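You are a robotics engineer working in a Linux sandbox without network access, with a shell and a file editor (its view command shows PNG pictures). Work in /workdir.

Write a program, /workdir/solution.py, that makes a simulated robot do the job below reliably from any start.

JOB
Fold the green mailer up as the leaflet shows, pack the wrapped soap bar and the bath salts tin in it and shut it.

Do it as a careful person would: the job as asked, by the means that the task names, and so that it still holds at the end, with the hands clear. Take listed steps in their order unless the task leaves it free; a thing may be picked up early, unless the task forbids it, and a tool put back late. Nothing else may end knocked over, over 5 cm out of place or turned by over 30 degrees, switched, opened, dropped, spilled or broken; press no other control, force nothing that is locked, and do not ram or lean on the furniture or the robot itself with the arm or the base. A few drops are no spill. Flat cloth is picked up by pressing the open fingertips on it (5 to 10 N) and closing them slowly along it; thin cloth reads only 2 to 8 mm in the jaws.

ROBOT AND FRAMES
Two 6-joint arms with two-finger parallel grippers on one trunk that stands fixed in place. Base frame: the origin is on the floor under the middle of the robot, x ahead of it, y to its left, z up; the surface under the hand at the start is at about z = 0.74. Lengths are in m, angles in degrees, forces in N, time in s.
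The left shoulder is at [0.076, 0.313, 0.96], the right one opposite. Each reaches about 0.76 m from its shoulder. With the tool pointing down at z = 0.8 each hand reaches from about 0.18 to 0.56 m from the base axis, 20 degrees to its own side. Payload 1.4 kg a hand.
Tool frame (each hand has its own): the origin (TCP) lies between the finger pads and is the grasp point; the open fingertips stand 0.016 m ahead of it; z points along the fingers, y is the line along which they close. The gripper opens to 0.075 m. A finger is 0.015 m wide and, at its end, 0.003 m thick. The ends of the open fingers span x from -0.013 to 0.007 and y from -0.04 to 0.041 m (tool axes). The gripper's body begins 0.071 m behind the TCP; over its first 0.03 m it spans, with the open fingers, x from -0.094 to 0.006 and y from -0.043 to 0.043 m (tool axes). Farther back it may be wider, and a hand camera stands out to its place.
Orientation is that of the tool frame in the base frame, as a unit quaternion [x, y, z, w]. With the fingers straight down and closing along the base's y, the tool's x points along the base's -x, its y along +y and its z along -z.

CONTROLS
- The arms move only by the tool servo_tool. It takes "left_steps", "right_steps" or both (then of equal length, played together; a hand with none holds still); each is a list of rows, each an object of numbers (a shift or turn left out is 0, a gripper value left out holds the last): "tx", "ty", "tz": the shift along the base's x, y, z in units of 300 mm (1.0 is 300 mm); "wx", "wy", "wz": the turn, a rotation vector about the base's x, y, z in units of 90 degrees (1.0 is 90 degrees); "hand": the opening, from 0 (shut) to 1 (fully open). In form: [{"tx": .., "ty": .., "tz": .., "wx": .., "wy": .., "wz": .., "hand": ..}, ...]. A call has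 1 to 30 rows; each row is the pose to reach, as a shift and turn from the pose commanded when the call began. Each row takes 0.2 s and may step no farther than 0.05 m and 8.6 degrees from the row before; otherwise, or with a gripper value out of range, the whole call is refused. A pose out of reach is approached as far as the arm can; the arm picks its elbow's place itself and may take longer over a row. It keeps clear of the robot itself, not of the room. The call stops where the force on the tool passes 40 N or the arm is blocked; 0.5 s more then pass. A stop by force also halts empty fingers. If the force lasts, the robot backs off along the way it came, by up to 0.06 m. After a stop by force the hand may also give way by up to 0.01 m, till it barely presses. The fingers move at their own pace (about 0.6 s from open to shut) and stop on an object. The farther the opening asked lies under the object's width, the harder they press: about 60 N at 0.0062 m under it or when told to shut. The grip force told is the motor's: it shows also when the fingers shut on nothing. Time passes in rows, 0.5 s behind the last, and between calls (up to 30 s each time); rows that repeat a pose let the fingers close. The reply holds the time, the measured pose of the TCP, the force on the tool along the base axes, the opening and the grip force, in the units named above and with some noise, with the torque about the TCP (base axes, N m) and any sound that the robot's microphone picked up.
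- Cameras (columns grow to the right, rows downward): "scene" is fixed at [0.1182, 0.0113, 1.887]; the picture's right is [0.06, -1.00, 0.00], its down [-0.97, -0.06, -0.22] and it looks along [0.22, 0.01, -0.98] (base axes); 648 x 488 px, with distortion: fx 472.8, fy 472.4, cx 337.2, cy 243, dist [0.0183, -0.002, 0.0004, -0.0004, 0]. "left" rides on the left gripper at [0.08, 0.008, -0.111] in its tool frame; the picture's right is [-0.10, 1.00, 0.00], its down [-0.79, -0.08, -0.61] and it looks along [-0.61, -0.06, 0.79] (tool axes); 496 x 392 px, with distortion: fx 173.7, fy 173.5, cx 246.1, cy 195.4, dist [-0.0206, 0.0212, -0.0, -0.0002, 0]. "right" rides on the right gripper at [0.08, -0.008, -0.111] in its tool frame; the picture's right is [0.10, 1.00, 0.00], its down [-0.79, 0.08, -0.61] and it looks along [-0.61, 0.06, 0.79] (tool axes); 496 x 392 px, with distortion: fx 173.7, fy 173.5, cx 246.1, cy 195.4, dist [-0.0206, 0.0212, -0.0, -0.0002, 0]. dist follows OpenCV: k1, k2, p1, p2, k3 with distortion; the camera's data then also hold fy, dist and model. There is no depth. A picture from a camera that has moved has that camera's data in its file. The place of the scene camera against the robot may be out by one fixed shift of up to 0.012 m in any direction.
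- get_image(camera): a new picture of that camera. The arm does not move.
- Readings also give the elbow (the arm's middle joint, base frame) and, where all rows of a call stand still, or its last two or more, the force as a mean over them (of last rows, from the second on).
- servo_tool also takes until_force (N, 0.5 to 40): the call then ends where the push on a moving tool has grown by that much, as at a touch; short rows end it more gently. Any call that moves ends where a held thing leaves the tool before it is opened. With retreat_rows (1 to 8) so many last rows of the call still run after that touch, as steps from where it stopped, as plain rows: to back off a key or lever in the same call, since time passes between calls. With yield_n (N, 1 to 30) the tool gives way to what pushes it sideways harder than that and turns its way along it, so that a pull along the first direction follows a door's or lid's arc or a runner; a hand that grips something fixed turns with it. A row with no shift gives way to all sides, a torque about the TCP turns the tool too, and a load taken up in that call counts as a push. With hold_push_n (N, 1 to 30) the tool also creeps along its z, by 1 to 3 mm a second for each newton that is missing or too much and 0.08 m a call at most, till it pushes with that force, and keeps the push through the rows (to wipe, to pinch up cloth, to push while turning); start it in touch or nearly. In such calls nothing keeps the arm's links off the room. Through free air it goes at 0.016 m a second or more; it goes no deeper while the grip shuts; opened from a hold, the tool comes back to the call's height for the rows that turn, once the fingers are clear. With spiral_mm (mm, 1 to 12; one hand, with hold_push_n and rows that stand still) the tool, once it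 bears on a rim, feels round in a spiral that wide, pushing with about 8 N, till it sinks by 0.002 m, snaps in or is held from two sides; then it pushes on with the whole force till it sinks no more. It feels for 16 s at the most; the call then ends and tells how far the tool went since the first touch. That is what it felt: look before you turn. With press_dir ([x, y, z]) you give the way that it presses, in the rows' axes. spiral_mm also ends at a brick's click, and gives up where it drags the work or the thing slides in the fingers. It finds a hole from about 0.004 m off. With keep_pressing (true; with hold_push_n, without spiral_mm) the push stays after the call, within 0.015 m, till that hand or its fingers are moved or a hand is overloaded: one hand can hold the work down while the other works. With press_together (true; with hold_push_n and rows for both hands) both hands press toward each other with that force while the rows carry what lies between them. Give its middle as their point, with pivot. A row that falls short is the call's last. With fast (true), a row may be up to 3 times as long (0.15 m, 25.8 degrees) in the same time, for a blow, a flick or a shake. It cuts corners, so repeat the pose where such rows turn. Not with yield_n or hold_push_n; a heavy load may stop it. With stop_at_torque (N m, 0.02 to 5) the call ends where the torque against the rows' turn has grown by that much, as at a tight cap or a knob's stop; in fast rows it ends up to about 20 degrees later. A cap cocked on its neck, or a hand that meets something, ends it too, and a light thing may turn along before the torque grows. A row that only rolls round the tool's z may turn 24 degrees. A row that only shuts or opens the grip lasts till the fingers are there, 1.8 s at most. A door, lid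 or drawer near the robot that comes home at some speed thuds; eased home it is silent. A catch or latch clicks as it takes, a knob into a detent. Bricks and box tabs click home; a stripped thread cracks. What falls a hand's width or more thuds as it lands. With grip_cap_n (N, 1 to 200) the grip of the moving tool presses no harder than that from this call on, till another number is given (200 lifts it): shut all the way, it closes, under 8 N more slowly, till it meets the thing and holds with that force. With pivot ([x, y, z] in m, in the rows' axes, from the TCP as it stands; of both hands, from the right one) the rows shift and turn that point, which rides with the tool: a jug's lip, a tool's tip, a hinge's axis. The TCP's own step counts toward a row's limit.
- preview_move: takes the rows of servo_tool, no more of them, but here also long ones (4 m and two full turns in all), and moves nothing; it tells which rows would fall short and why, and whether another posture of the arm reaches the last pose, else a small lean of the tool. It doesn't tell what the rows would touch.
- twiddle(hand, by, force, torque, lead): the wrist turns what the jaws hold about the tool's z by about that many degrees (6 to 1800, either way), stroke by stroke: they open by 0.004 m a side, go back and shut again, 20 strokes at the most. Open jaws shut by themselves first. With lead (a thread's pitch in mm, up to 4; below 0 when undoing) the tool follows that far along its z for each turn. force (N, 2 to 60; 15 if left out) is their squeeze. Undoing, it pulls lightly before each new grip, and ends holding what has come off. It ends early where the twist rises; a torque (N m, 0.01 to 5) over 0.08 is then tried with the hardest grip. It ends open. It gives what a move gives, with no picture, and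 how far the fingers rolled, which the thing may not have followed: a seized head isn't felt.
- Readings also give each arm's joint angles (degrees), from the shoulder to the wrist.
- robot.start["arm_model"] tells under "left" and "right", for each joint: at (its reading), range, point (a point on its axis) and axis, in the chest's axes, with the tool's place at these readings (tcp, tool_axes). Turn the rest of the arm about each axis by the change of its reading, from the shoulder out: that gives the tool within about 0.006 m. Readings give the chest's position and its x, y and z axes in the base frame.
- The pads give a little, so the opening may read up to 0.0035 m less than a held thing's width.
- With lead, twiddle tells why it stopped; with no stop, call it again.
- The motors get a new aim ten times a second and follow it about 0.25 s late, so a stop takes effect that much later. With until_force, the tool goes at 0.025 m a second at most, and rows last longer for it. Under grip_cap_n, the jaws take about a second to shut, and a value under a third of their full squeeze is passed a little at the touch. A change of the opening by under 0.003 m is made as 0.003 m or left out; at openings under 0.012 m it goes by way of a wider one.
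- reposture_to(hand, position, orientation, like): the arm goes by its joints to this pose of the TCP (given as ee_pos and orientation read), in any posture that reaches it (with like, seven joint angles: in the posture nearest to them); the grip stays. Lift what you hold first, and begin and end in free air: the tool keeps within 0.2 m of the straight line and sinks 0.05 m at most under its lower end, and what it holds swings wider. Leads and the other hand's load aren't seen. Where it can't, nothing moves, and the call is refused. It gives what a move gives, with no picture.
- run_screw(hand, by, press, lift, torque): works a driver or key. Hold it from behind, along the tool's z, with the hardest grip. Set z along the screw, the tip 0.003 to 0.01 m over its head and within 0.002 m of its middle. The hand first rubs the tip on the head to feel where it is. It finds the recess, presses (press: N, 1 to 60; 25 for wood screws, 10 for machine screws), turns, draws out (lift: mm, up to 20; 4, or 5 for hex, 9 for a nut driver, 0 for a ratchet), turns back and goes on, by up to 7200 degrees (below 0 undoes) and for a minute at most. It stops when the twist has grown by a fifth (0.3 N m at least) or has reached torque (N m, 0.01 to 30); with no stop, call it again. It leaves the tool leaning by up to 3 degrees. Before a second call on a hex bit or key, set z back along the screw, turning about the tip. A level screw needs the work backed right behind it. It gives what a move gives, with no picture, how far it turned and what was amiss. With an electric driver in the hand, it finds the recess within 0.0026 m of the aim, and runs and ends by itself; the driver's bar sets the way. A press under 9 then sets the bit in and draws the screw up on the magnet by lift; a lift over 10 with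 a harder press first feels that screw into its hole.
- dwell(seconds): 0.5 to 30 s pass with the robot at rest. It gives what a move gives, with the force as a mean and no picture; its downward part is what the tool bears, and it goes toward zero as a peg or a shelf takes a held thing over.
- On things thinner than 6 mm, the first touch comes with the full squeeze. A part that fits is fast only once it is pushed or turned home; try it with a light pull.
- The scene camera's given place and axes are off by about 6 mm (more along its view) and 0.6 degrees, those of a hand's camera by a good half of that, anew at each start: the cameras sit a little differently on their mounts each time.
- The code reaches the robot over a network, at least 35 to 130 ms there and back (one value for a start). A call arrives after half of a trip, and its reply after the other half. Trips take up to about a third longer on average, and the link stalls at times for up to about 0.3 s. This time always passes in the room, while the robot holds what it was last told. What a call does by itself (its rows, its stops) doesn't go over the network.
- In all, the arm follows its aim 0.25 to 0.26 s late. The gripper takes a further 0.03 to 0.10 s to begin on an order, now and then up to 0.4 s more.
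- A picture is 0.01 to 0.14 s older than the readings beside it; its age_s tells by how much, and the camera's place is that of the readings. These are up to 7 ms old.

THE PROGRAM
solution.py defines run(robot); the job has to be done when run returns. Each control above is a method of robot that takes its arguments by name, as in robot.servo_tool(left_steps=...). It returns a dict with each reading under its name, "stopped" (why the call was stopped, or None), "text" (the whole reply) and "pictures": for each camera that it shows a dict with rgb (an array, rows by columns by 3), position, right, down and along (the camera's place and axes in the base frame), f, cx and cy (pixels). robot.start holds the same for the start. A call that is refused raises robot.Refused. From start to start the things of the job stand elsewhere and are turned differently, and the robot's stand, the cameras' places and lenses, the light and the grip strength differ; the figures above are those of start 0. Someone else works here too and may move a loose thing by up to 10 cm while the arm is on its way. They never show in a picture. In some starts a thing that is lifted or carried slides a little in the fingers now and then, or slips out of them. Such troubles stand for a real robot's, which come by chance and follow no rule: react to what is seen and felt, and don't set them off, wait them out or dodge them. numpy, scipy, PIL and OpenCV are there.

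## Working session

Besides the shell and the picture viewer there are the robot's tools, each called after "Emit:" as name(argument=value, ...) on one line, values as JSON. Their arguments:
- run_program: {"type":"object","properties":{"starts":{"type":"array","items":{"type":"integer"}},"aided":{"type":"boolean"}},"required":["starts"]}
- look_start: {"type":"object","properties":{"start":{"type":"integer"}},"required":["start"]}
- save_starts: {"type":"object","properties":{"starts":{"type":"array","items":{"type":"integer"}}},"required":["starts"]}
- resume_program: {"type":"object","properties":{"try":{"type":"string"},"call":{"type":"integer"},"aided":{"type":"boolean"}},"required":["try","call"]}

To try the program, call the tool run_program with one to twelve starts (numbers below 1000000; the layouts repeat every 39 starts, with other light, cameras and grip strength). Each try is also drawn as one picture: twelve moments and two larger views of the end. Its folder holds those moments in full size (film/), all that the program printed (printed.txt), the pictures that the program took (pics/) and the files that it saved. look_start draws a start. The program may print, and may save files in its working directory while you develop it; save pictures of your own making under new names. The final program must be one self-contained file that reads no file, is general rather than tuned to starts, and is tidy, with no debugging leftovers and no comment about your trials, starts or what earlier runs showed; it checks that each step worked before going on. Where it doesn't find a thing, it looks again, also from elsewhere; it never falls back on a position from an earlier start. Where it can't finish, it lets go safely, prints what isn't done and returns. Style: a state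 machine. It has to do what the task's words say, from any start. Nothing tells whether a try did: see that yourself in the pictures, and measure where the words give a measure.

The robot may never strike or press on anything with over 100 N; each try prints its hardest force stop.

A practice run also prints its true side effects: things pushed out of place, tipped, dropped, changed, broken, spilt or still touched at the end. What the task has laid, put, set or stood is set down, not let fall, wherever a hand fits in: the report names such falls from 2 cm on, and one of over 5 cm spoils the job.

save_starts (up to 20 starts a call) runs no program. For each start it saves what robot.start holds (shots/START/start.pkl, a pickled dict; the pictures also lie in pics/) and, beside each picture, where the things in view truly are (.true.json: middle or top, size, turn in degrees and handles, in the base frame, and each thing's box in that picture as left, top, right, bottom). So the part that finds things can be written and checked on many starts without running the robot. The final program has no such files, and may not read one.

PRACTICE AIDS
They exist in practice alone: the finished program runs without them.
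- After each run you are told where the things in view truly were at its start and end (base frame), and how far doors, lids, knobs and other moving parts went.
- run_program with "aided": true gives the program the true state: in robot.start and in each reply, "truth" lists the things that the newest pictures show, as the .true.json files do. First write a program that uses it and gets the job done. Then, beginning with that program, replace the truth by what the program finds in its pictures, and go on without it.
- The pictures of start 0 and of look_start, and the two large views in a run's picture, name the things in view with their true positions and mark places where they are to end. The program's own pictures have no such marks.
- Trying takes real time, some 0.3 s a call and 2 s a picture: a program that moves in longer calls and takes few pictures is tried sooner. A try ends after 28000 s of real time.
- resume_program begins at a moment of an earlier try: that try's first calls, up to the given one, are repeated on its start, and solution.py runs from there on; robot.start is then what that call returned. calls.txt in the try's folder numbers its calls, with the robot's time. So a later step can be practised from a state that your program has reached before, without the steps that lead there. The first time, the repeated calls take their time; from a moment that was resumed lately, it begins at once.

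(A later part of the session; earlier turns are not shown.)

Emit:
run_program(starts=[1,5,7,8,9,10,13,26], aided=true)

```text
start 1: the program ran to its end; ended at 1094 s after 554 calls; force stops 1, the hardest at 40 N; side effects: none; picture: runs/135_start1/film.png
truly, at the start (base frame, m): green mailer middle [0.448, -0.08, 0.741], turned -72.0 degrees; wrapped soap bar middle [0.537, 0.22, 0.749], turned 6.0 degrees; green mailer inside top [0.452, -0.079, 0.742], turned -72.0 degrees; bath salts tin middle [0.666, -0.229, 0.749], turned 61.0 degrees; green mailer right front ear middle [0.401, -0.214, 0.741], turned to -0.0 degrees (shut 90.0, open 0.0); green mailer front wall middle [0.366, -0.106, 0.741], turned to 0.0 degrees (shut 90.0, open 0.0); green mailer right outer wall middle [0.485, -0.196, 0.741], turned to -0.0 degrees (shut 90.0, open 0.0); green mailer right wall top middle [0.495, -0.228, 0.741], turned to 0.0 degrees (shut 90.0, open 0.0); green mailer right inner wall middle [0.505, -0.259, 0.741], turned to 0.0 degrees (shut 90.0, open 0.0); green mailer left front ear middle [0.333, 0.002, 0.741], turned to -0.0 degrees (shut 90.0, open 0.0); green mailer right back ear middle [0.564, -0.162, 0.741], turned to 0.0 degrees (shut 90.0, open 0.0); green mailer back wall middle [0.531, -0.053, 0.741], turned to -0.0 degrees (shut 90.0, open 0.0); green mailer left outer wall middle [0.411, 0.036, 0.741], turned to -0.0 degrees (shut 90.0, open 0.0); green mailer left wall top middle [0.401, 0.068, 0.741], turned to 0.0 degrees (shut 90.0, open 0.0); green mailer left back ear middle [0.495, 0.054, 0.741], turned to 0.0 degrees (shut 90.0, open 0.0); green mailer left inner wall middle [0.391, 0.099, 0.741], turned to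 0.0 degrees (shut 90.0, open 0.0)
truly, at the end (base frame, m): green mailer middle [0.398, 0.004, 0.741], turned -85.0 degrees; wrapped soap bar middle [0.519, 0.455, 0.749], turned 3.0 degrees; green mailer inside top [0.402, 0.005, 0.742], turned -85.0 degrees; bath salts tin middle [0.356, -0.473, 0.749], turned 73.0 degrees; green mailer left lid wing middle [0.463, 0.111, 0.858], turned to 40.0 degrees (shut 90.0, open 0.0); green mailer left wall top middle [0.39, 0.093, 0.803], turned to 87.9 degrees (shut 90.0, open 0.0); green mailer left outer wall middle [0.39, 0.095, 0.772], turned to 89.6 degrees (shut 90.0, open 0.0); green mailer left inner wall middle [0.39, 0.09, 0.773], turned to 91.9 degrees (shut 90.0, open 0.0); green mailer right wall top middle [0.406, -0.084, 0.803], turned to 91.2 degrees (shut 90.0, open 0.0); green mailer right outer wall middle [0.406, -0.086, 0.772], turned to 89.6 degrees (shut 90.0, open 0.0); green mailer right inner wall middle [0.406, -0.081, 0.772], turned to 88.4 degrees (shut 90.0, open 0.0); green mailer right lid wing middle [0.495, -0.093, 0.85], turned to 0.0 degrees (shut 90.0, open 0.0); green mailer front wall middle [0.343, -0.001, 0.772], turned to 91.1 degrees (shut 90.0, open 0.0); green mailer tuck flap middle [0.503, 0.014, 0.919], turned to 59.6 degrees (shut 90.0, open 0.0); green mailer lid middle [0.484, 0.012, 0.849], turned to -33.7 degrees (shut 90.0, open 0.0); green mailer back wall middle [0.454, 0.009, 0.772], turned to 89.9 degrees (shut 90.0, open 0.0)
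truly, parts that move: green mailer right front ear turns from 90 (shut) to 0 (open) degrees: -0 at the start, -28.5 to 164.6 on the way, 89.5 at the end; green mailer front wall turns from 90 (shut) to 0 (open) degrees: 0 at the start, 0 to 150.5 on the way, 91.1 at the end; green mailer right outer wall turns from 90 (shut) to 0 (open) degrees: -0 at the start, -0.1 to 90.4 on the way, 89.6 at the end; green mailer right wall top turns from 90 (shut) to 0 (open) degrees: 0 at the start, -0.5 to 101.5 on the way, 91.2 at the end; green mailer right inner wall turns from 90 (shut) to 0 (open) degrees: 0 at the start, 0 to 107.3 on the way, 88.4 at the end; green mailer left front ear turns from 90 (shut) to 0 (open) degrees: -0 at the start, -28.5 to 164.5 on the way, 89.5 at the end; green mailer right back ear turns from 90 (shut) to 0 (open) degrees: 0 at the start, -77.7 to 148.8 on the way, 89.5 at the end; green mailer back wall turns from 90 (shut) to 0 (open) degrees: -0 at the start, -0 to 163.3 on the way, 89.9 at the end
Not done: fold the left wing, bend the right wing, fold the right wing, pack the soap, pack the tin, crease the lid, shut the lid (it did not work in several tries).

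start 5: the program ran to its end; ended at 1129 s after 537 calls; force stops 0; side effects: none; picture: runs/135_start5/film.png
truly, at the start (base frame, m): green mailer middle [0.339, 0.135, 0.741], turned -120.0 degrees; wrapped soap bar middle [0.478, 0.261, 0.751], turned 83.0 degrees; green mailer inside top [0.343, 0.133, 0.742], turned -120.0 degrees; bath salts tin middle [0.578, -0.073, 0.749], turned -6.0 degrees; green mailer left front ear middle [0.321, 0.276, 0.741], turned to -0.0 degrees (shut 90.0, open 0.0); green mailer front wall middle [0.264, 0.178, 0.741], turned to -0.0 degrees (shut 90.0, open 0.0); green mailer left outer wall middle [0.4, 0.241, 0.741], turned to -0.0 degrees (shut 90.0, open 0.0); green mailer left wall top middle [0.416, 0.27, 0.741], turned to 0.0 degrees (shut 90.0, open 0.0); green mailer left inner wall middle [0.433, 0.298, 0.741], turned to -0.0 degrees (shut 90.0, open 0.0); green mailer left back ear middle [0.47, 0.191, 0.741], turned to 0.0 degrees (shut 90.0, open 0.0); green mailer back wall middle [0.415, 0.092, 0.741], turned to 0.0 degrees (shut 90.0, open 0.0); green mailer right front ear middle [0.209, 0.079, 0.741], turned to -0.0 degrees (shut 90.0, open 0.0); green mailer right outer wall middle [0.279, 0.029, 0.741], turned to -0.0 degrees (shut 90.0, open 0.0); leaflet middle [0.626, -0.365, 0.873], turned -77.0 degrees; green mailer right wall top middle [0.262, 0.0, 0.741], turned to -0.0 degrees (shut 90.0, open 0.0); green mailer left lid wing middle [0.543, 0.14, 0.741], turned to 0.0 degrees (shut 90.0, open 0.0)
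truly, at the end (base frame, m): green mailer middle [0.356, 0.098, 0.741], turned -95.0 degrees; wrapped soap bar middle [0.515, 0.457, 0.749], turned 4.0 degrees; green mailer inside top [0.36, 0.098, 0.742], turned -95.0 degrees; bath salts tin middle [0.367, -0.474, 0.749], turned -10.0 degrees; green mailer left inner wall middle [0.371, 0.285, 0.741], turned to 0.0 degrees (shut 90.0, open 0.0); green mailer left wall top middle [0.369, 0.253, 0.741], turned to -0.1 degrees (shut 90.0, open 0.0); green mailer left front ear middle [0.333, 0.189, 0.77], turned to 88.0 degrees (shut 90.0, open 0.0); green mailer left lid wing middle [0.462, 0.195, 0.847], turned to 16.9 degrees (shut 90.0, open 0.0); green mailer left outer wall middle [0.366, 0.22, 0.741], turned to 0.2 degrees (shut 90.0, open 0.0); green mailer left back ear middle [0.398, 0.184, 0.773], turned to 89.0 degrees (shut 90.0, open 0.0); green mailer front wall middle [0.301, 0.102, 0.772], turned to 91.1 degrees (shut 90.0, open 0.0); green mailer lid middle [0.458, 0.09, 0.842], turned to -37.4 degrees (shut 90.0, open 0.0); green mailer back wall middle [0.416, 0.093, 0.772], turned to 82.9 degrees (shut 90.0, open 0.0); green mailer tuck flap middle [0.516, 0.085, 0.901], turned to 0.4 degrees (shut 90.0, open 0.0); green mailer right wall top middle [0.346, -0.031, 0.792], turned to 38.5 degrees (shut 90.0, open 0.0); green mailer right front ear middle [0.319, 0.012, 0.77], turned to 89.4 degrees (shut 90.0, open 0.0)
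truly, parts that move: green mailer left front ear turns from 90 (shut) to 0 (open) degrees: -0 at the start, -55 to 158.8 on the way, 88 at the end; green mailer front wall turns from 90 (shut) to 0 (open) degrees: -0 at the start, -0 to 157 on the way, 91.1 at the end; green mailer left outer wall turns from 90 (shut) to 0 (open) degrees: -0 at the start, -0 to 0.4 on the way, 0.2 at the end; green mailer left wall top turns from 90 (shut) to 0 (open) degrees: 0 at the start, -0.1 to 0 on the way, -0.1 at the end; green mailer left inner wall turns from 90 (shut) to 0 (open) degrees: -0 at the start, -0 to 0.2 on the way, 0 at the end; green mailer left back ear turns from 90 (shut) to 0 (open) degrees: 0 at the start, -76.9 to 151.5 on the way, 89 at the end; green mailer back wall turns from 90 (shut) to 0 (open) degrees: 0 at the start, 0 to 163 on the way, 82.9 at the end; green mailer right front ear turns from 90 (shut) to 0 (open) degrees: -0 at the start, -56.7 to 160.5 on the way, 89.4 at the end
Not done: roll the right wall in, lift the left flap, roll the left wall in, fold the tuck flap, bend the left wing, fold the left wing, bend the right wing, fold the right wing, pack the soap, pack the tin, crease the lid, shut the lid (it did not work in several tries).

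start 7: the program ran to its end; ended at 1365 s after 629 calls; force stops 0; side effects: none; picture: runs/135_start7/film.png
truly, at the start (base frame, m): green mailer middle [0.335, -0.051, 0.741], turned -94.0 degrees; wrapped soap bar middle [0.412, 0.268, 0.749], turned 13.0 degrees; green mailer inside top [0.339, -0.052, 0.742], turned -94.0 degrees; bath salts tin middle [0.269, -0.34, 0.749], turned 152.0 degrees; green mailer right outer wall middle [0.328, -0.173, 0.741], turned to -0.0 degrees (shut 90.0, open 0.0); green mailer left front ear middle [0.257, 0.067, 0.741], turned to -0.0 degrees (shut 90.0, open 0.0); green mailer right front ear middle [0.243, -0.159, 0.741], turned to -0.0 degrees (shut 90.0, open 0.0); green mailer right wall top middle [0.326, -0.206, 0.741], turned to 0.0 degrees (shut 90.0, open 0.0); green mailer right inner wall middle [0.324, -0.239, 0.741], turned to 0.0 degrees (shut 90.0, open 0.0); green mailer left wall top middle [0.345, 0.104, 0.741], turned to 0.0 degrees (shut 90.0, open 0.0); green mailer left outer wall middle [0.343, 0.07, 0.741], turned to -0.0 degrees (shut 90.0, open 0.0); green mailer front wall middle [0.249, -0.046, 0.741], turned to 0.0 degrees (shut 90.0, open 0.0); green mailer left inner wall middle [0.347, 0.136, 0.741], turned to 0.0 degrees (shut 90.0, open 0.0); green mailer right back ear middle [0.414, -0.17, 0.741], turned to 0.0 degrees (shut 90.0, open 0.0); green mailer back wall middle [0.422, -0.057, 0.741], turned to -0.0 degrees (shut 90.0, open 0.0); green mailer left back ear middle [0.428, 0.056, 0.741], turned to 0.0 degrees (shut 90.0, open 0.0)
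truly, at the end (base frame, m): green mailer left wall top middle [0.387, 0.104, 0.803], turned to 91.5 degrees (shut 90.0, open 0.0); green mailer left outer wall middle [0.387, 0.106, 0.772], turned to 89.6 degrees (shut 90.0, open 0.0); green mailer left inner wall middle [0.387, 0.101, 0.772], turned to 87.9 degrees (shut 90.0, open 0.0); green mailer right wall top middle [0.394, -0.073, 0.803], turned to 88.3 degrees (shut 90.0, open 0.0); leaflet middle [0.596, -0.407, 0.873], turned -103.0 degrees; green mailer right outer wall middle [0.394, -0.076, 0.772], turned to 89.6 degrees (shut 90.0, open 0.0); green mailer right inner wall middle [0.394, -0.071, 0.773], turned to 91.0 degrees (shut 90.0, open 0.0); green mailer lid middle [0.391, 0.015, 0.801], turned to 91.5 degrees (shut 90.0, open 0.0); green mailer front wall middle [0.334, 0.013, 0.772], turned to 89.4 degrees (shut 90.0, open 0.0)
truly, parts that move: green mailer right outer wall turns from 90 (shut) to 0 (open) degrees: -0 at the start, -0.1 to 90.4 on the way, 89.6 at the end; green mailer left front ear turns from 90 (shut) to 0 (open) degrees: -0 at the start, -27.7 to 163.7 on the way, 89.5 at the end; green mailer right front ear turns from 90 (shut) to 0 (open) degrees: -0 at the start, -27.7 to 162.2 on the way, 89.5 at the end; green mailer right wall top turns from 90 (shut) to 0 (open) degrees: 0 at the start, -0.5 to 100.7 on the way, 88.3 at the end; green mailer right inner wall turns from 90 (shut) to 0 (open) degrees: 0 at the start, 0 to 102.8 on the way, 91 at the end; green mailer left wall top turns from 90 (shut) to 0 (open) degrees: 0 at the start, -0.3 to 101.2 on the way, 91.5 at the end; green mailer left outer wall turns from 90 (shut) to 0 (open) degrees: -0 at the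 start, -0.1 to 90.4 on the way, 89.6 at the end; green mailer front wall turns from 90 (shut) to 0 (open) degrees: 0 at the start, 0 to 149.4 on the way, 89.4 at the end
Done: the mailer is folded, packed and shut.

start 8: the program ran to its end; ended at 1262 s after 620 calls; force stops 1, the hardest at 40 N; side effects: none; picture: runs/135_start8/film.png
truly, at the start (base frame, m): green mailer middle [0.437, -0.01, 0.741], turned -93.0 degrees; wrapped soap bar middle [0.572, 0.149, 0.749], turned -123.0 degrees; green mailer inside top [0.441, -0.011, 0.742], turned -93.0 degrees; bath salts tin middle [0.582, -0.338, 0.749], turned 94.0 degrees; green mailer left inner wall middle [0.447, 0.178, 0.741], turned to 0.0 degrees (shut 90.0, open 0.0); green mailer left wall top middle [0.445, 0.145, 0.741], turned to 0.0 degrees (shut 90.0, open 0.0); green mailer right inner wall middle [0.428, -0.198, 0.741], turned to 0.0 degrees (shut 90.0, open 0.0); green mailer left front ear middle [0.358, 0.107, 0.741], turned to -0.0 degrees (shut 90.0, open 0.0); green mailer left outer wall middle [0.443, 0.111, 0.741], turned to -0.0 degrees (shut 90.0, open 0.0); green mailer right wall top middle [0.43, -0.165, 0.741], turned to 0.0 degrees (shut 90.0, open 0.0)
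truly, at the end (base frame, m): green mailer middle [0.414, 0.022, 0.741], turned -83.0 degrees; green mailer left wall top middle [0.403, 0.11, 0.803], turned to 88.0 degrees (shut 90.0, open 0.0); green mailer left outer wall middle [0.403, 0.113, 0.772], turned to 89.6 degrees (shut 90.0, open 0.0); green mailer left inner wall middle [0.404, 0.108, 0.773], turned to 91.6 degrees (shut 90.0, open 0.0); green mailer right wall top middle [0.426, -0.066, 0.803], turned to 88.8 degrees (shut 90.0, open 0.0); green mailer right outer wall middle [0.426, -0.068, 0.772], turned to 89.6 degrees (shut 90.0, open 0.0); green mailer lid middle [0.415, 0.022, 0.801], turned to 91.5 degrees (shut 90.0, open 0.0); green mailer front wall middle [0.359, 0.015, 0.772], turned to 89.4 degrees (shut 90.0, open 0.0)
truly, parts that move: green mailer left inner wall turns from 90 (shut) to 0 (open) degrees: 0 at the start, 0 to 108 on the way, 91.6 at the end; green mailer left wall top turns from 90 (shut) to 0 (open) degrees: 0 at the start, -0.6 to 101.4 on the way, 88 at the end; green mailer right inner wall turns from 90 (shut) to 0 (open) degrees: 0 at the start, -0.1 to 107.8 on the way, 90.5 at the end; green mailer left front ear turns from 90 (shut) to 0 (open) degrees: -0 at the start, -27.7 to 164.3 on the way, 89.5 at the end; green mailer left outer wall turns from 90 (shut) to 0 (open) degrees: -0 at the start, -0.1 to 90.5 on the way, 89.6 at the end; green mailer right wall top turns from 90 (shut) to 0 (open) degrees: 0 at the start, -1.1 to 100.6 on the way, 88.8 at the end; green mailer right front ear turns from 90 (shut) to 0 (open) degrees: -0 at the start, -27.7 to 159.9 on the way, 89.5 at the end; green mailer right outer wall turns from 90 (shut) to 0 (open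) degrees: -0 at the start, -0.1 to 90.4 on the way, 89.6 at the end
Done: the mailer is folded, packed and shut.

start 9: the program ran to its end; ended at 1049 s after 504 calls; force stops 1, the hardest at 40 N; side effects: none; picture: runs/135_start9/film.png
truly, at the start (base frame, m): green mailer middle [0.339, -0.139, 0.741], turned -60.0 degrees; wrapped soap bar middle [0.299, 0.179, 0.749], turned 10.0 degrees; green mailer inside top [0.343, -0.137, 0.742], turned -60.0 degrees; bath salts tin middle [0.466, -0.346, 0.749], turned 1.0 degrees; green mailer left wall top middle [0.261, -0.004, 0.741], turned to 0.0 degrees (shut 90.0, open 0.0); green mailer left inner wall middle [0.245, 0.024, 0.741], turned to 0.0 degrees (shut 90.0, open 0.0); green mailer left outer wall middle [0.278, -0.033, 0.741], turned to -0.0 degrees (shut 90.0, open 0.0); green mailer left back ear middle [0.356, 0.002, 0.741], turned to 0.0 degrees (shut 90.0, open 0.0); green mailer left front ear middle [0.209, -0.084, 0.741], turned to -0.0 degrees (shut 90.0, open 0.0); green mailer left lid wing middle [0.437, 0.04, 0.741], turned to 0.0 degrees (shut 90.0, open 0.0); green mailer back wall middle [0.415, -0.095, 0.741], turned to -0.0 degrees (shut 90.0, open 0.0); green mailer front wall middle [0.264, -0.182, 0.741], turned to 0.0 degrees (shut 90.0, open 0.0); green mailer lid middle [0.489, -0.052, 0.741], turned to -0.0 degrees (shut 90.0, open 0.0); green mailer right back ear middle [0.47, -0.194, 0.741], turned to 0.0 degrees (shut 90.0, open 0.0); green mailer right outer wall middle [0.401, -0.244, 0.741], turned to -0.0 degrees (shut 90.0, open 0.0); green mailer right front ear middle [0.322, -0.279, 0.741], turned to -0.0 degrees (shut 90.0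, open 0.0)
truly, at the end (base frame, m): green mailer middle [0.394, 0.016, 0.741], turned -87.0 degrees; wrapped soap bar middle [0.503, 0.468, 0.749], turned 4.0 degrees; green mailer inside top [0.398, 0.016, 0.742], turned -87.0 degrees; bath salts tin middle [0.372, -0.462, 0.749], turned 28.0 degrees; green mailer left wall top middle [0.389, 0.104, 0.803], turned to 88.8 degrees (shut 90.0, open 0.0); green mailer left lid wing middle [0.462, 0.12, 0.858], turned to 39.8 degrees (shut 90.0, open 0.0); green mailer left outer wall middle [0.389, 0.107, 0.772], turned to 89.6 degrees (shut 90.0, open 0.0); green mailer left inner wall middle [0.389, 0.102, 0.773], turned to 90.8 degrees (shut 90.0, open 0.0); green mailer right wall top middle [0.398, -0.073, 0.803], turned to 88.2 degrees (shut 90.0, open 0.0); green mailer right lid wing middle [0.484, -0.086, 0.851], turned to -0.3 degrees (shut 90.0, open 0.0); green mailer right outer wall middle [0.398, -0.075, 0.772], turned to 89.6 degrees (shut 90.0, open 0.0); green mailer right inner wall middle [0.398, -0.07, 0.773], turned to 91.2 degrees (shut 90.0, open 0.0); green mailer front wall middle [0.338, 0.013, 0.772], turned to 91.0 degrees (shut 90.0, open 0.0); green mailer tuck flap middle [0.496, 0.021, 0.922], turned to 55.9 degrees (shut 90.0, open 0.0); green mailer lid middle [0.478, 0.02, 0.85], turned to -31.8 degrees (shut 90.0, open 0.0); green mailer back wall middle [0.45, 0.018, 0.772], turned to 90.0 degrees (shut 90.0, open 0.0)
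truly, parts that move: green mailer left wall top turns from 90 (shut) to 0 (open) degrees: 0 at the start, -0.4 to 101.7 on the way, 88.8 at the end; green mailer left inner wall turns from 90 (shut) to 0 (open) degrees: 0 at the start, -0.2 to 105.4 on the way, 90.8 at the end; green mailer left outer wall turns from 90 (shut) to 0 (open) degrees: -0 at the start, -0.1 to 90.4 on the way, 89.6 at the end; green mailer left back ear turns from 90 (shut) to 0 (open) degrees: 0 at the start, -80.1 to 144.2 on the way, 89.5 at the end; green mailer left front ear turns from 90 (shut) to 0 (open) degrees: -0 at the start, -27.2 to 160.3 on the way, 89.5 at the end; green mailer left lid wing turns from 90 (shut) to 0 (open) degrees: 0 at the start, 0 to 80.1 on the way, 39.8 at the end; green mailer back wall turns from 90 (shut) to 0 (open) degrees: -0 at the start, -0.1 to 164.1 on the way, 90 at the end; green mailer front wall turns from 90 (shut) to 0 (open) degrees: 0 at the start, 0 to 148.9 on the way, 91 at the end
Not done: fold the left wing, bend the right wing, fold the right wing, pack the soap, pack the tin, crease the lid, shut the lid (it did not work in several tries).

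start 10: the program ran to its end; ended at 1159 s after 567 calls; force stops 0; side effects: none; picture: runs/135_start10/film.png
truly, at the start (base frame, m): green mailer middle [0.469, 0.094, 0.741], turned -110.0 degrees; wrapped soap bar middle [0.628, 0.383, 0.749], turned 66.0 degrees; green mailer inside top [0.472, 0.093, 0.742], turned -110.0 degrees; bath salts tin middle [0.666, -0.1, 0.749], turned 155.0 degrees; green mailer left front ear middle [0.426, 0.23, 0.741], turned to -0.0 degrees (shut 90.0, open 0.0); green mailer right inner wall middle [0.405, -0.083, 0.741], turned to 0.0 degrees (shut 90.0, open 0.0)
truly, at the end (base frame, m): green mailer middle [0.392, 0.076, 0.741], turned -108.0 degrees; wrapped soap bar middle [0.506, 0.464, 0.749], turned 5.0 degrees; green mailer inside top [0.395, 0.075, 0.742], turned -108.0 degrees; bath salts tin middle [0.365, -0.464, 0.749], turned 159.0 degrees; green mailer left wall top middle [0.419, 0.161, 0.803], turned to 88.3 degrees (shut 90.0, open 0.0); green mailer left outer wall middle [0.42, 0.163, 0.772], turned to 89.6 degrees (shut 90.0, open 0.0); green mailer left inner wall middle [0.418, 0.158, 0.773], turned to 91.1 degrees (shut 90.0, open 0.0); green mailer left lid wing middle [0.481, 0.133, 0.862], turned to 93.6 degrees (shut 90.0, open 0.0); green mailer front wall middle [0.339, 0.093, 0.772], turned to 91.2 degrees (shut 90.0, open 0.0); green mailer right lid wing middle [0.43, -0.037, 0.86], turned to 53.9 degrees (shut 90.0, open 0.0); green mailer lid middle [0.474, 0.05, 0.848], turned to -34.7 degrees (shut 90.0, open 0.0); green mailer tuck flap middle [0.495, 0.043, 0.92], turned to 53.9 degrees (shut 90.0, open 0.0); green mailer back wall middle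 [0.445, 0.059, 0.772], turned to 90.4 degrees (shut 90.0, open 0.0); green mailer right wall top middle [0.364, -0.008, 0.803], turned to 89.7 degrees (shut 90.0, open 0.0); green mailer right outer wall middle [0.364, -0.01, 0.772], turned to 89.6 degrees (shut 90.0, open 0.0); green mailer right back ear middle [0.394, -0.018, 0.77], turned to 89.5 degrees (shut 90.0, open 0.0)
truly, parts that move: green mailer left front ear turns from 90 (shut) to 0 (open) degrees: -0 at the start, -54 to 159.4 on the way, 89.5 at the end; green mailer right inner wall turns from 90 (shut) to 0 (open) degrees: 0 at the start, -0.1 to 107.8 on the way, 89.7 at the end; green mailer front wall turns from 90 (shut) to 0 (open) degrees: 0 at the start, 0 to 157.4 on the way, 91.2 at the end; green mailer left inner wall turns from 90 (shut) to 0 (open) degrees: 0 at the start, -0.1 to 107.7 on the way, 91.1 at the end; green mailer left wall top turns from 90 (shut) to 0 (open) degrees: 0 at the start, -0.4 to 101.3 on the way, 88.3 at the end; green mailer left outer wall turns from 90 (shut) to 0 (open) degrees: -0 at the start, -0.1 to 90.4 on the way, 89.6 at the end; green mailer right wall top turns from 90 (shut) to 0 (open) degrees: 0 at the start, -0.5 to 98.2 on the way, 89.7 at the end; green mailer right front ear turns from 90 (shut) to 0 (open) degrees: -0 at the start, -58.5 to 166.8 on the way, 89.5 at the end
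Not done: fold the right wing, pack the soap, pack the tin, crease the lid, shut the lid (it did not work in several tries).

start 13: the program ran to its end; ended at 1075 s after 521 calls; force stops 0; side effects: none; picture: runs/135_start13/film.png
truly, at the start (base frame, m): green mailer middle [0.477, -0.067, 0.741], turned -56.0 degrees; wrapped soap bar middle [0.738, 0.087, 0.75], turned -159.0 degrees; green mailer inside top [0.481, -0.065, 0.742], turned -56.0 degrees; bath salts tin middle [0.581, -0.357, 0.749], turned 149.0 degrees; green mailer left inner wall middle [0.372, 0.089, 0.741], turned to -0.0 degrees (shut 90.0, open 0.0); green mailer right front ear middle [0.47, -0.209, 0.741], turned to -0.0 degrees (shut 90.0, open 0.0)
truly, at the end (base frame, m): green mailer middle [0.394, 0.005, 0.741], turned -77.0 degrees; wrapped soap bar middle [0.503, 0.471, 0.749], turned -175.0 degrees; green mailer inside top [0.398, 0.006, 0.742], turned -77.0 degrees; bath salts tin middle [0.374, -0.465, 0.749], turned 175.0 degrees; green mailer left lid wing middle [0.446, 0.12, 0.857], turned to 39.9 degrees (shut 90.0, open 0.0); green mailer left wall top middle [0.374, 0.092, 0.803], turned to 90.8 degrees (shut 90.0, open 0.0); green mailer left outer wall middle [0.374, 0.094, 0.772], turned to 89.6 degrees (shut 90.0, open 0.0); green mailer left inner wall middle [0.375, 0.089, 0.772], turned to 88.9 degrees (shut 90.0, open 0.0); green mailer right wall top middle [0.415, -0.081, 0.803], turned to 90.6 degrees (shut 90.0, open 0.0); green mailer right outer wall middle [0.415, -0.083, 0.772], turned to 89.6 degrees (shut 90.0, open 0.0); green mailer right inner wall middle [0.414, -0.078, 0.772], turned to 88.9 degrees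 (shut 90.0, open 0.0); green mailer right lid wing middle [0.505, -0.077, 0.849], turned to 0.0 degrees (shut 90.0, open 0.0); green mailer tuck flap middle [0.5, 0.03, 0.919], turned to 57.0 degrees (shut 90.0, open 0.0); green mailer front wall middle [0.34, -0.008, 0.772], turned to 90.9 degrees (shut 90.0, open 0.0); green mailer lid middle [0.48, 0.025, 0.848], turned to -35.0 degrees (shut 90.0, open 0.0); green mailer back wall middle [0.449, 0.018, 0.772], turned to 89.9 degrees (shut 90.0, open 0.0)
truly, parts that move: green mailer left inner wall turns from 90 (shut) to 0 (open) degrees: -0 at the start, -0 to 108.2 on the way, 88.9 at the end; green mailer right front ear turns from 90 (shut) to 0 (open) degrees: -0 at the start, -27.7 to 166.4 on the way, 89.5 at the end; green mailer front wall turns from 90 (shut) to 0 (open) degrees: 0 at the start, 0 to 149.8 on the way, 90.9 at the end; green mailer left wall top turns from 90 (shut) to 0 (open) degrees: -0 at the start, -0.7 to 101.2 on the way, 90.8 at the end; green mailer right outer wall turns from 90 (shut) to 0 (open) degrees: 0 at the start, -0.1 to 90.4 on the way, 89.6 at the end; green mailer right wall top turns from 90 (shut) to 0 (open) degrees: 0 at the start, -0.4 to 101.1 on the way, 90.6 at the end; green mailer right inner wall turns from 90 (shut) to 0 (open) degrees: 0 at the start, 0 to 108.2 on the way, 88.9 at the end; green mailer left front ear turns from 90 (shut) to 0 (open) degrees: -0 at the start, -27.7 to 165.7 on the way, 89.5 at the end
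Not done: fold the left wing, bend the right wing, fold the right wing, pack the soap, pack the tin, crease the lid, shut the lid (it did not work in several tries).

start 26: the program ran to its end; ended at 1223 s after 600 calls; force stops 0; side effects: none; picture: runs/135_start26/film.png
truly, at the start (base frame, m): green mailer middle [0.391, -0.011, 0.741], turned 45.0 degrees; wrapped soap bar middle [0.526, 0.312, 0.749], turned -106.0 degrees; green mailer inside top [0.388, -0.008, 0.742], turned 45.0 degrees; bath salts tin middle [0.466, -0.251, 0.749], turned 74.0 degrees; green mailer right lid wing middle [0.342, 0.187, 0.741], turned to 0.0 degrees (shut 90.0, open 0.0); green mailer tuck flap middle [0.21, 0.17, 0.741], turned to -0.0 degrees (shut 90.0, open 0.0); green mailer left inner wall middle [0.258, -0.144, 0.741], turned to 0.0 degrees (shut 90.0, open 0.0); green mailer left front ear middle [0.371, -0.151, 0.741], turned to -0.0 degrees (shut 90.0, open 0.0); green mailer left wall top middle [0.281, -0.121, 0.741], turned to 0.0 degrees (shut 90.0, open 0.0); green mailer lid middle [0.268, 0.111, 0.741], turned to -0.0 degrees (shut 90.0, open 0.0); green mailer left outer wall middle [0.305, -0.097, 0.741], turned to -0.0 degrees (shut 90.0, open 0.0); green mailer right back ear middle [0.41, 0.13, 0.741], turned to 0.0 degrees (shut 90.0, open 0.0)
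truly, at the end (base frame, m): green mailer left wall top middle [0.4, 0.099, 0.803], turned to 89.3 degrees (shut 90.0, open 0.0); green mailer left outer wall middle [0.4, 0.101, 0.772], turned to 89.6 degrees (shut 90.0, open 0.0); green mailer left inner wall middle [0.4, 0.096, 0.773], turned to 90.4 degrees (shut 90.0, open 0.0); green mailer right wall top middle [0.408, -0.079, 0.803], turned to 91.1 degrees (shut 90.0, open 0.0); green mailer right outer wall middle [0.408, -0.081, 0.772], turned to 89.6 degrees (shut 90.0, open 0.0); green mailer right inner wall middle [0.408, -0.076, 0.772], turned to 88.4 degrees (shut 90.0, open 0.0); green mailer right lid wing middle [0.408, -0.07, 0.778], turned to 95.8 degrees (shut 90.0, open 0.0); green mailer lid middle [0.404, 0.01, 0.801], turned to 91.5 degrees (shut 90.0, open 0.0); green mailer front wall middle [0.348, 0.008, 0.772], turned to 89.4 degrees (shut 90.0, open 0.0); green mailer back wall middle [0.459, 0.013, 0.772], turned to 90.7 degrees (shut 90.0, open 0.0)
truly, parts that move: green mailer right lid wing turns from 90 (shut) to 0 (open) degrees: 0 at the start, -0.1 to 162.4 on the way, 95.8 at the end; green mailer tuck flap turns from 90 (shut) to 0 (open) degrees: -0 at the start, -0 to 113.4 on the way, 88.1 at the end; green mailer left inner wall turns from 90 (shut) to 0 (open) degrees: 0 at the start, 0 to 102.6 on the way, 90.4 at the end; green mailer left front ear turns from 90 (shut) to 0 (open) degrees: -0 at the start, -30.5 to 163.7 on the way, 89.5 at the end; green mailer left wall top turns from 90 (shut) to 0 (open) degrees: 0 at the start, -0.5 to 101.6 on the way, 89.3 at the end; green mailer lid turns from 90 (shut) to 0 (open) degrees: -0 at the start, -68.6 to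 91.5 on the way, 91.5 at the end; green mailer left outer wall turns from 90 (shut) to 0 (open) degrees: -0 at the start, -0.1 to 90.4 on the way, 89.6 at the end; green mailer right back ear turns from 90 (shut) to 0 (open) degrees: 0 at the start, -80.3 to 149 on the way, 89.5 at the end
Done: the mailer is folded, packed and shut.
```

```bash
cd /workdir && ./steps 135 | sed -E 's/left ears \| left ears/LE/; s/right ears \| right ears/RE/; s/lift (right|left) flap/flap/g; s/lift lid.s wing/wing/; s/lift front/lf/' | cut -c1-620
```

```text
start1 | @0.464,0.15,-66 | lf x3 | @0.368,0.15,-78 | wing | raise lid | @0.404,0.,-86 | back | !the left hand cannot reach [0.557 0.191 0.836] | @0.404,0.,-82 | back x2 | front | LE | RE | flap | roll right | flap | roll left | @0.392,0.,-86 | tuck flap | bend left wing | left wing x4 | !it did not work in several tries | t=1094.3
start10 | @0.392,0.15,-102 | lf x2 | wing | @0.38,0.,-86 | raise lid | @0.38,0.,-86 | back | front | LE | RE | flap | roll right | flap | roll left | @0.38,0.,-82 | tuck flap | bend left wing | left wing x2 | @0.38,0.075,-110 | bend right wing | right wing x4 | !it did not work in several tries | t=1159.5
start13 | @0.392,0.15,-106 | lf x2 | wing | @0.38,0.,-86 | raise lid | @0.38,0.,-86 | back | front | LE | RE | flap | roll right | flap | roll left | @0.392,0.,-78 | tuck flap | bend left wing | left wing x4 | !it did not work in several tries | t=1075.1
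start26 | !the tin is not in the fingers | @0.368,0.15,-78 | lf x2 | wing | raise lid | @0.38,0.,-86 | back | front | LE | RE | flap | roll right | flap | roll left | @0.38,0.,-86 | tuck flap | bend left wing | left wing | @0.368,0.025,-102 | bend right wing | right wing | @0.416,0.025,-86 | pack soap | pack tin | crease lid | shut lid | t=1223.4
start5 | @0.356,0.125,-74 | lf x2 | wing | raise lid | @0.38,0.,-86 | back | front | LE | @0.332,0.075,-86 | right ears | @0.38,0.,-86 | right ears | flap | @0.356,0.1,-94 | roll right x5 | !it did not work in several tries | t=1128.6
start7 | @0.368,0.15,-74 | lf x3 | wing | raise lid | @0.38,0.,-86 | back | front | LE | @0.368,0.05,-82 | RE | flap | @0.356,0.,-94 | roll right | flap | roll left | @0.38,0.,-86 | tuck flap | bend left wing | left wing x2 | @0.368,0.,-106 | bend right wing | right wing | @0.404,0.025,-86 | pack soap | pack tin | crease lid | shut lid | t=1364.8
start8 | @0.368,0.15,-78 | lf x3 | wing | raise lid | @0.38,0.,-86 | back | front | LE | RE | flap | roll right | flap | roll left | @0.38,0.,-86 | tuck flap | bend left wing | left wing x3 | @0.38,0.025,-98 | bend right wing | right wing | @0.416,0.025,-86 | pack soap | pack tin | crease lid | shut lid | t=1262.2
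start9 | @0.368,0.15,-78 | lf x2 | !a move was stopped: stopped in row 2 (left hand): the force on | lift front x3 | wing | raise lid | @0.38,0.,-86 | back | front | LE | RE | flap | roll right | flap | roll left | @0.38,0.,-82 | tuck flap | bend left wing | left wing x4 | !it did not work in several tries | t=1049.0
```

```bash
cd /workdir && for s in 1 8 10; do echo "== $s"; W=420 C=200 DROP="ear[FB][LR]|outer[LR]|top[LR]|inner[LR]|front|back" ./rs runs/135_start$s "STEP bend the left wing" 200 2>/dev/null | sed '/STEP pack/,$d' | grep -v "PIN\|hover\|packed\|SEE" | sed -E 's/ F \[[^]]*\]//; s/ w 0.*//; s/ tuck=[0-9]+//; s/ y-[0-9.]+//' | cut -c1-110 | head -$([ $s = 1 ] && echo 10 || echo 22); done
```

```text
== 1
STEP bend the left wing 1
[472] . wing bent lid=-39 wingL=81 | [-85.6 78.4 131.8] err [1.3 -0.8 2.5]
STEP fold the left wing 1
[483] . swept lid=-36 wingL=40 | [-81.6 80.4 114.] err [-1.6 0.5 1.7]
[485] . under lid=-36 wingL=40 | [-56.1 86.6 108.2] err [-1.3 -0.1 1.1]
[487] . pinched lid=-37 wingL=38 | [-50.4 89.8 104.7] err [-1.8 0.9 0.7]
STEP fold the left wing 2
[499] . swept lid=-34 wingL=40 | [-80.8 77.4 114.1] err [-2.1 -0.4 0.5]
[501] . under lid=-34 wingL=40 | [-55.8 83.7 109.8] err [-1.9 -0.4 1.2]
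[503] . pinched lid=-35 wingL=40 | [-50.1 88.5 107.2] err [-1. 0.7 1.5]
== 8
STEP bend the left wing 1
[431] . wing bent lid=-36 wingL=82 | [-86.4 73.6 132.9] err [1.7 0.1 2.1]
STEP fold the left wing 1
[442] . swept lid=-32 wingL=40 | [-81.2 74.6 115.8] err [-1.5 0.1 0.9]
[444] . under lid=-32 wingL=40 | [-56.4 83.3 112.4] err [0.6 0.5 2.]
[446] . pinched lid=-34 wingL=42 | [-51.2 88.9 110.] err [2.2 2.1 2.3]
STEP fold the left wing 2
[458] . swept lid=-34 wingL=40 | [-81.7 75.1 115.6] err [-1.5 0.6 0.8]
[460] . under lid=-34 wingL=40 | [-56.6 82.1 110.3] err [-0.9 0.6 0.]
[462] . pinched lid=-35 wingL=42 | [-51.4 88.8 109.2] err [1.8 2.2 1.7]
STEP fold the left wing 3
[474] . swept lid=-39 wingL=102 | [-82.3 74.7 115.4] err [-2. 1.1 0.7]
[476] . under lid=-40 wingL=131 | [-62.6 86.3 109.2] err [2.6 6.8 -1.]
[478] . pinched lid=-37 wingL=150 | [-59.1 94.2 107.] err [6.4 10.4 -0.4]
PLACE [0.38 0.025 0.741] -98 1 1 room 8 here -90 gap 0.037
STEP bend the right wing 1
[510] . wing bent lid=-37 wingR=82 | [86.5 75.5 131.1] err [0.9 -0.1 1.]
STEP fold the right wing 1
[521] . swept lid=-39 wingR=100 | [83.5 78.9 115.1] err [-1. -2.4 1.6]
[523] . under lid=-42 wingR=138 | [58.6 85.1 109.2] err [-1.1 -2.5 0.6]
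[525] . pinched lid=-39 wingR=162 | [51.8 90.5 107.3] err [0.7 -2.6 1.7]
PLACE [0.416 0.025 0.741] -86 3 3 room 12 here -8 gap 0.052
== 10
STEP bend the left wing 1
[422] . wing bent lid=-32 wingL=82 | [-86.5 72. 135.6] err [2.6 0.1 4.3]
STEP fold the left wing 1
[433] . swept lid=-34 wingL=40 | [-82.3 73.7 116.4] err [-1.7 1.3 1.2]
[435] . under lid=-34 wingL=40 | [-55.9 83.8 112.4] err [1.9 -0.1 1.6]
[437] . pinched lid=-35 wingL=42 | [-50.5 86.6 109.4] err [0.8 1.2 1.2]
STEP fold the left wing 2
[449] . swept lid=-41 wingL=102 | [-81.3 78.4 118.8] err [1.2 0.4 4.2]
[451] . under lid=-41 wingL=132 | [-62.3 85.3 112.] err [1.6 6.3 2.1]
[453] . pinched lid=-39 wingL=151 | [-59.4 93.2 109.3] err [5.6 10.1 2.2]
PLACE [0.38 0.075 0.741] -110 1 1 room 10 here -90 gap 0.097
STEP bend the right wing 1
[485] . wing bent lid=-37 wingR=81 | [84.3 74. 131.9] err [1.2 1.9 1.5]
STEP fold the right wing 1
[496] . swept lid=-36 wingR=40 | [81.3 78.8 115.9] err [0.5 -0.5 1.8]
[498] . under lid=-36 wingR=40 | [57. 85.2 110.8] err [0.3 -1.2 1.4]
[500] . pinched lid=-36 wingR=41 | [49.4 89.6 106.9] err [1.2 -0.5 0.4]
STEP fold the right wing 2
[512] . swept lid=-41 wingR=99 | [80.7 77.1 116.6] err [-0.7 0.6 2.4]
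[514] . under lid=-48 wingR=113 | [63.9 95.8 108.1] err [8.4 -11.1 -1.3]
[516] . pinched lid=-45 wingR=116 | [59.8 100.1 105.5] err [8.1 -13.7 -1.1]
STEP fold the right wing 3
```

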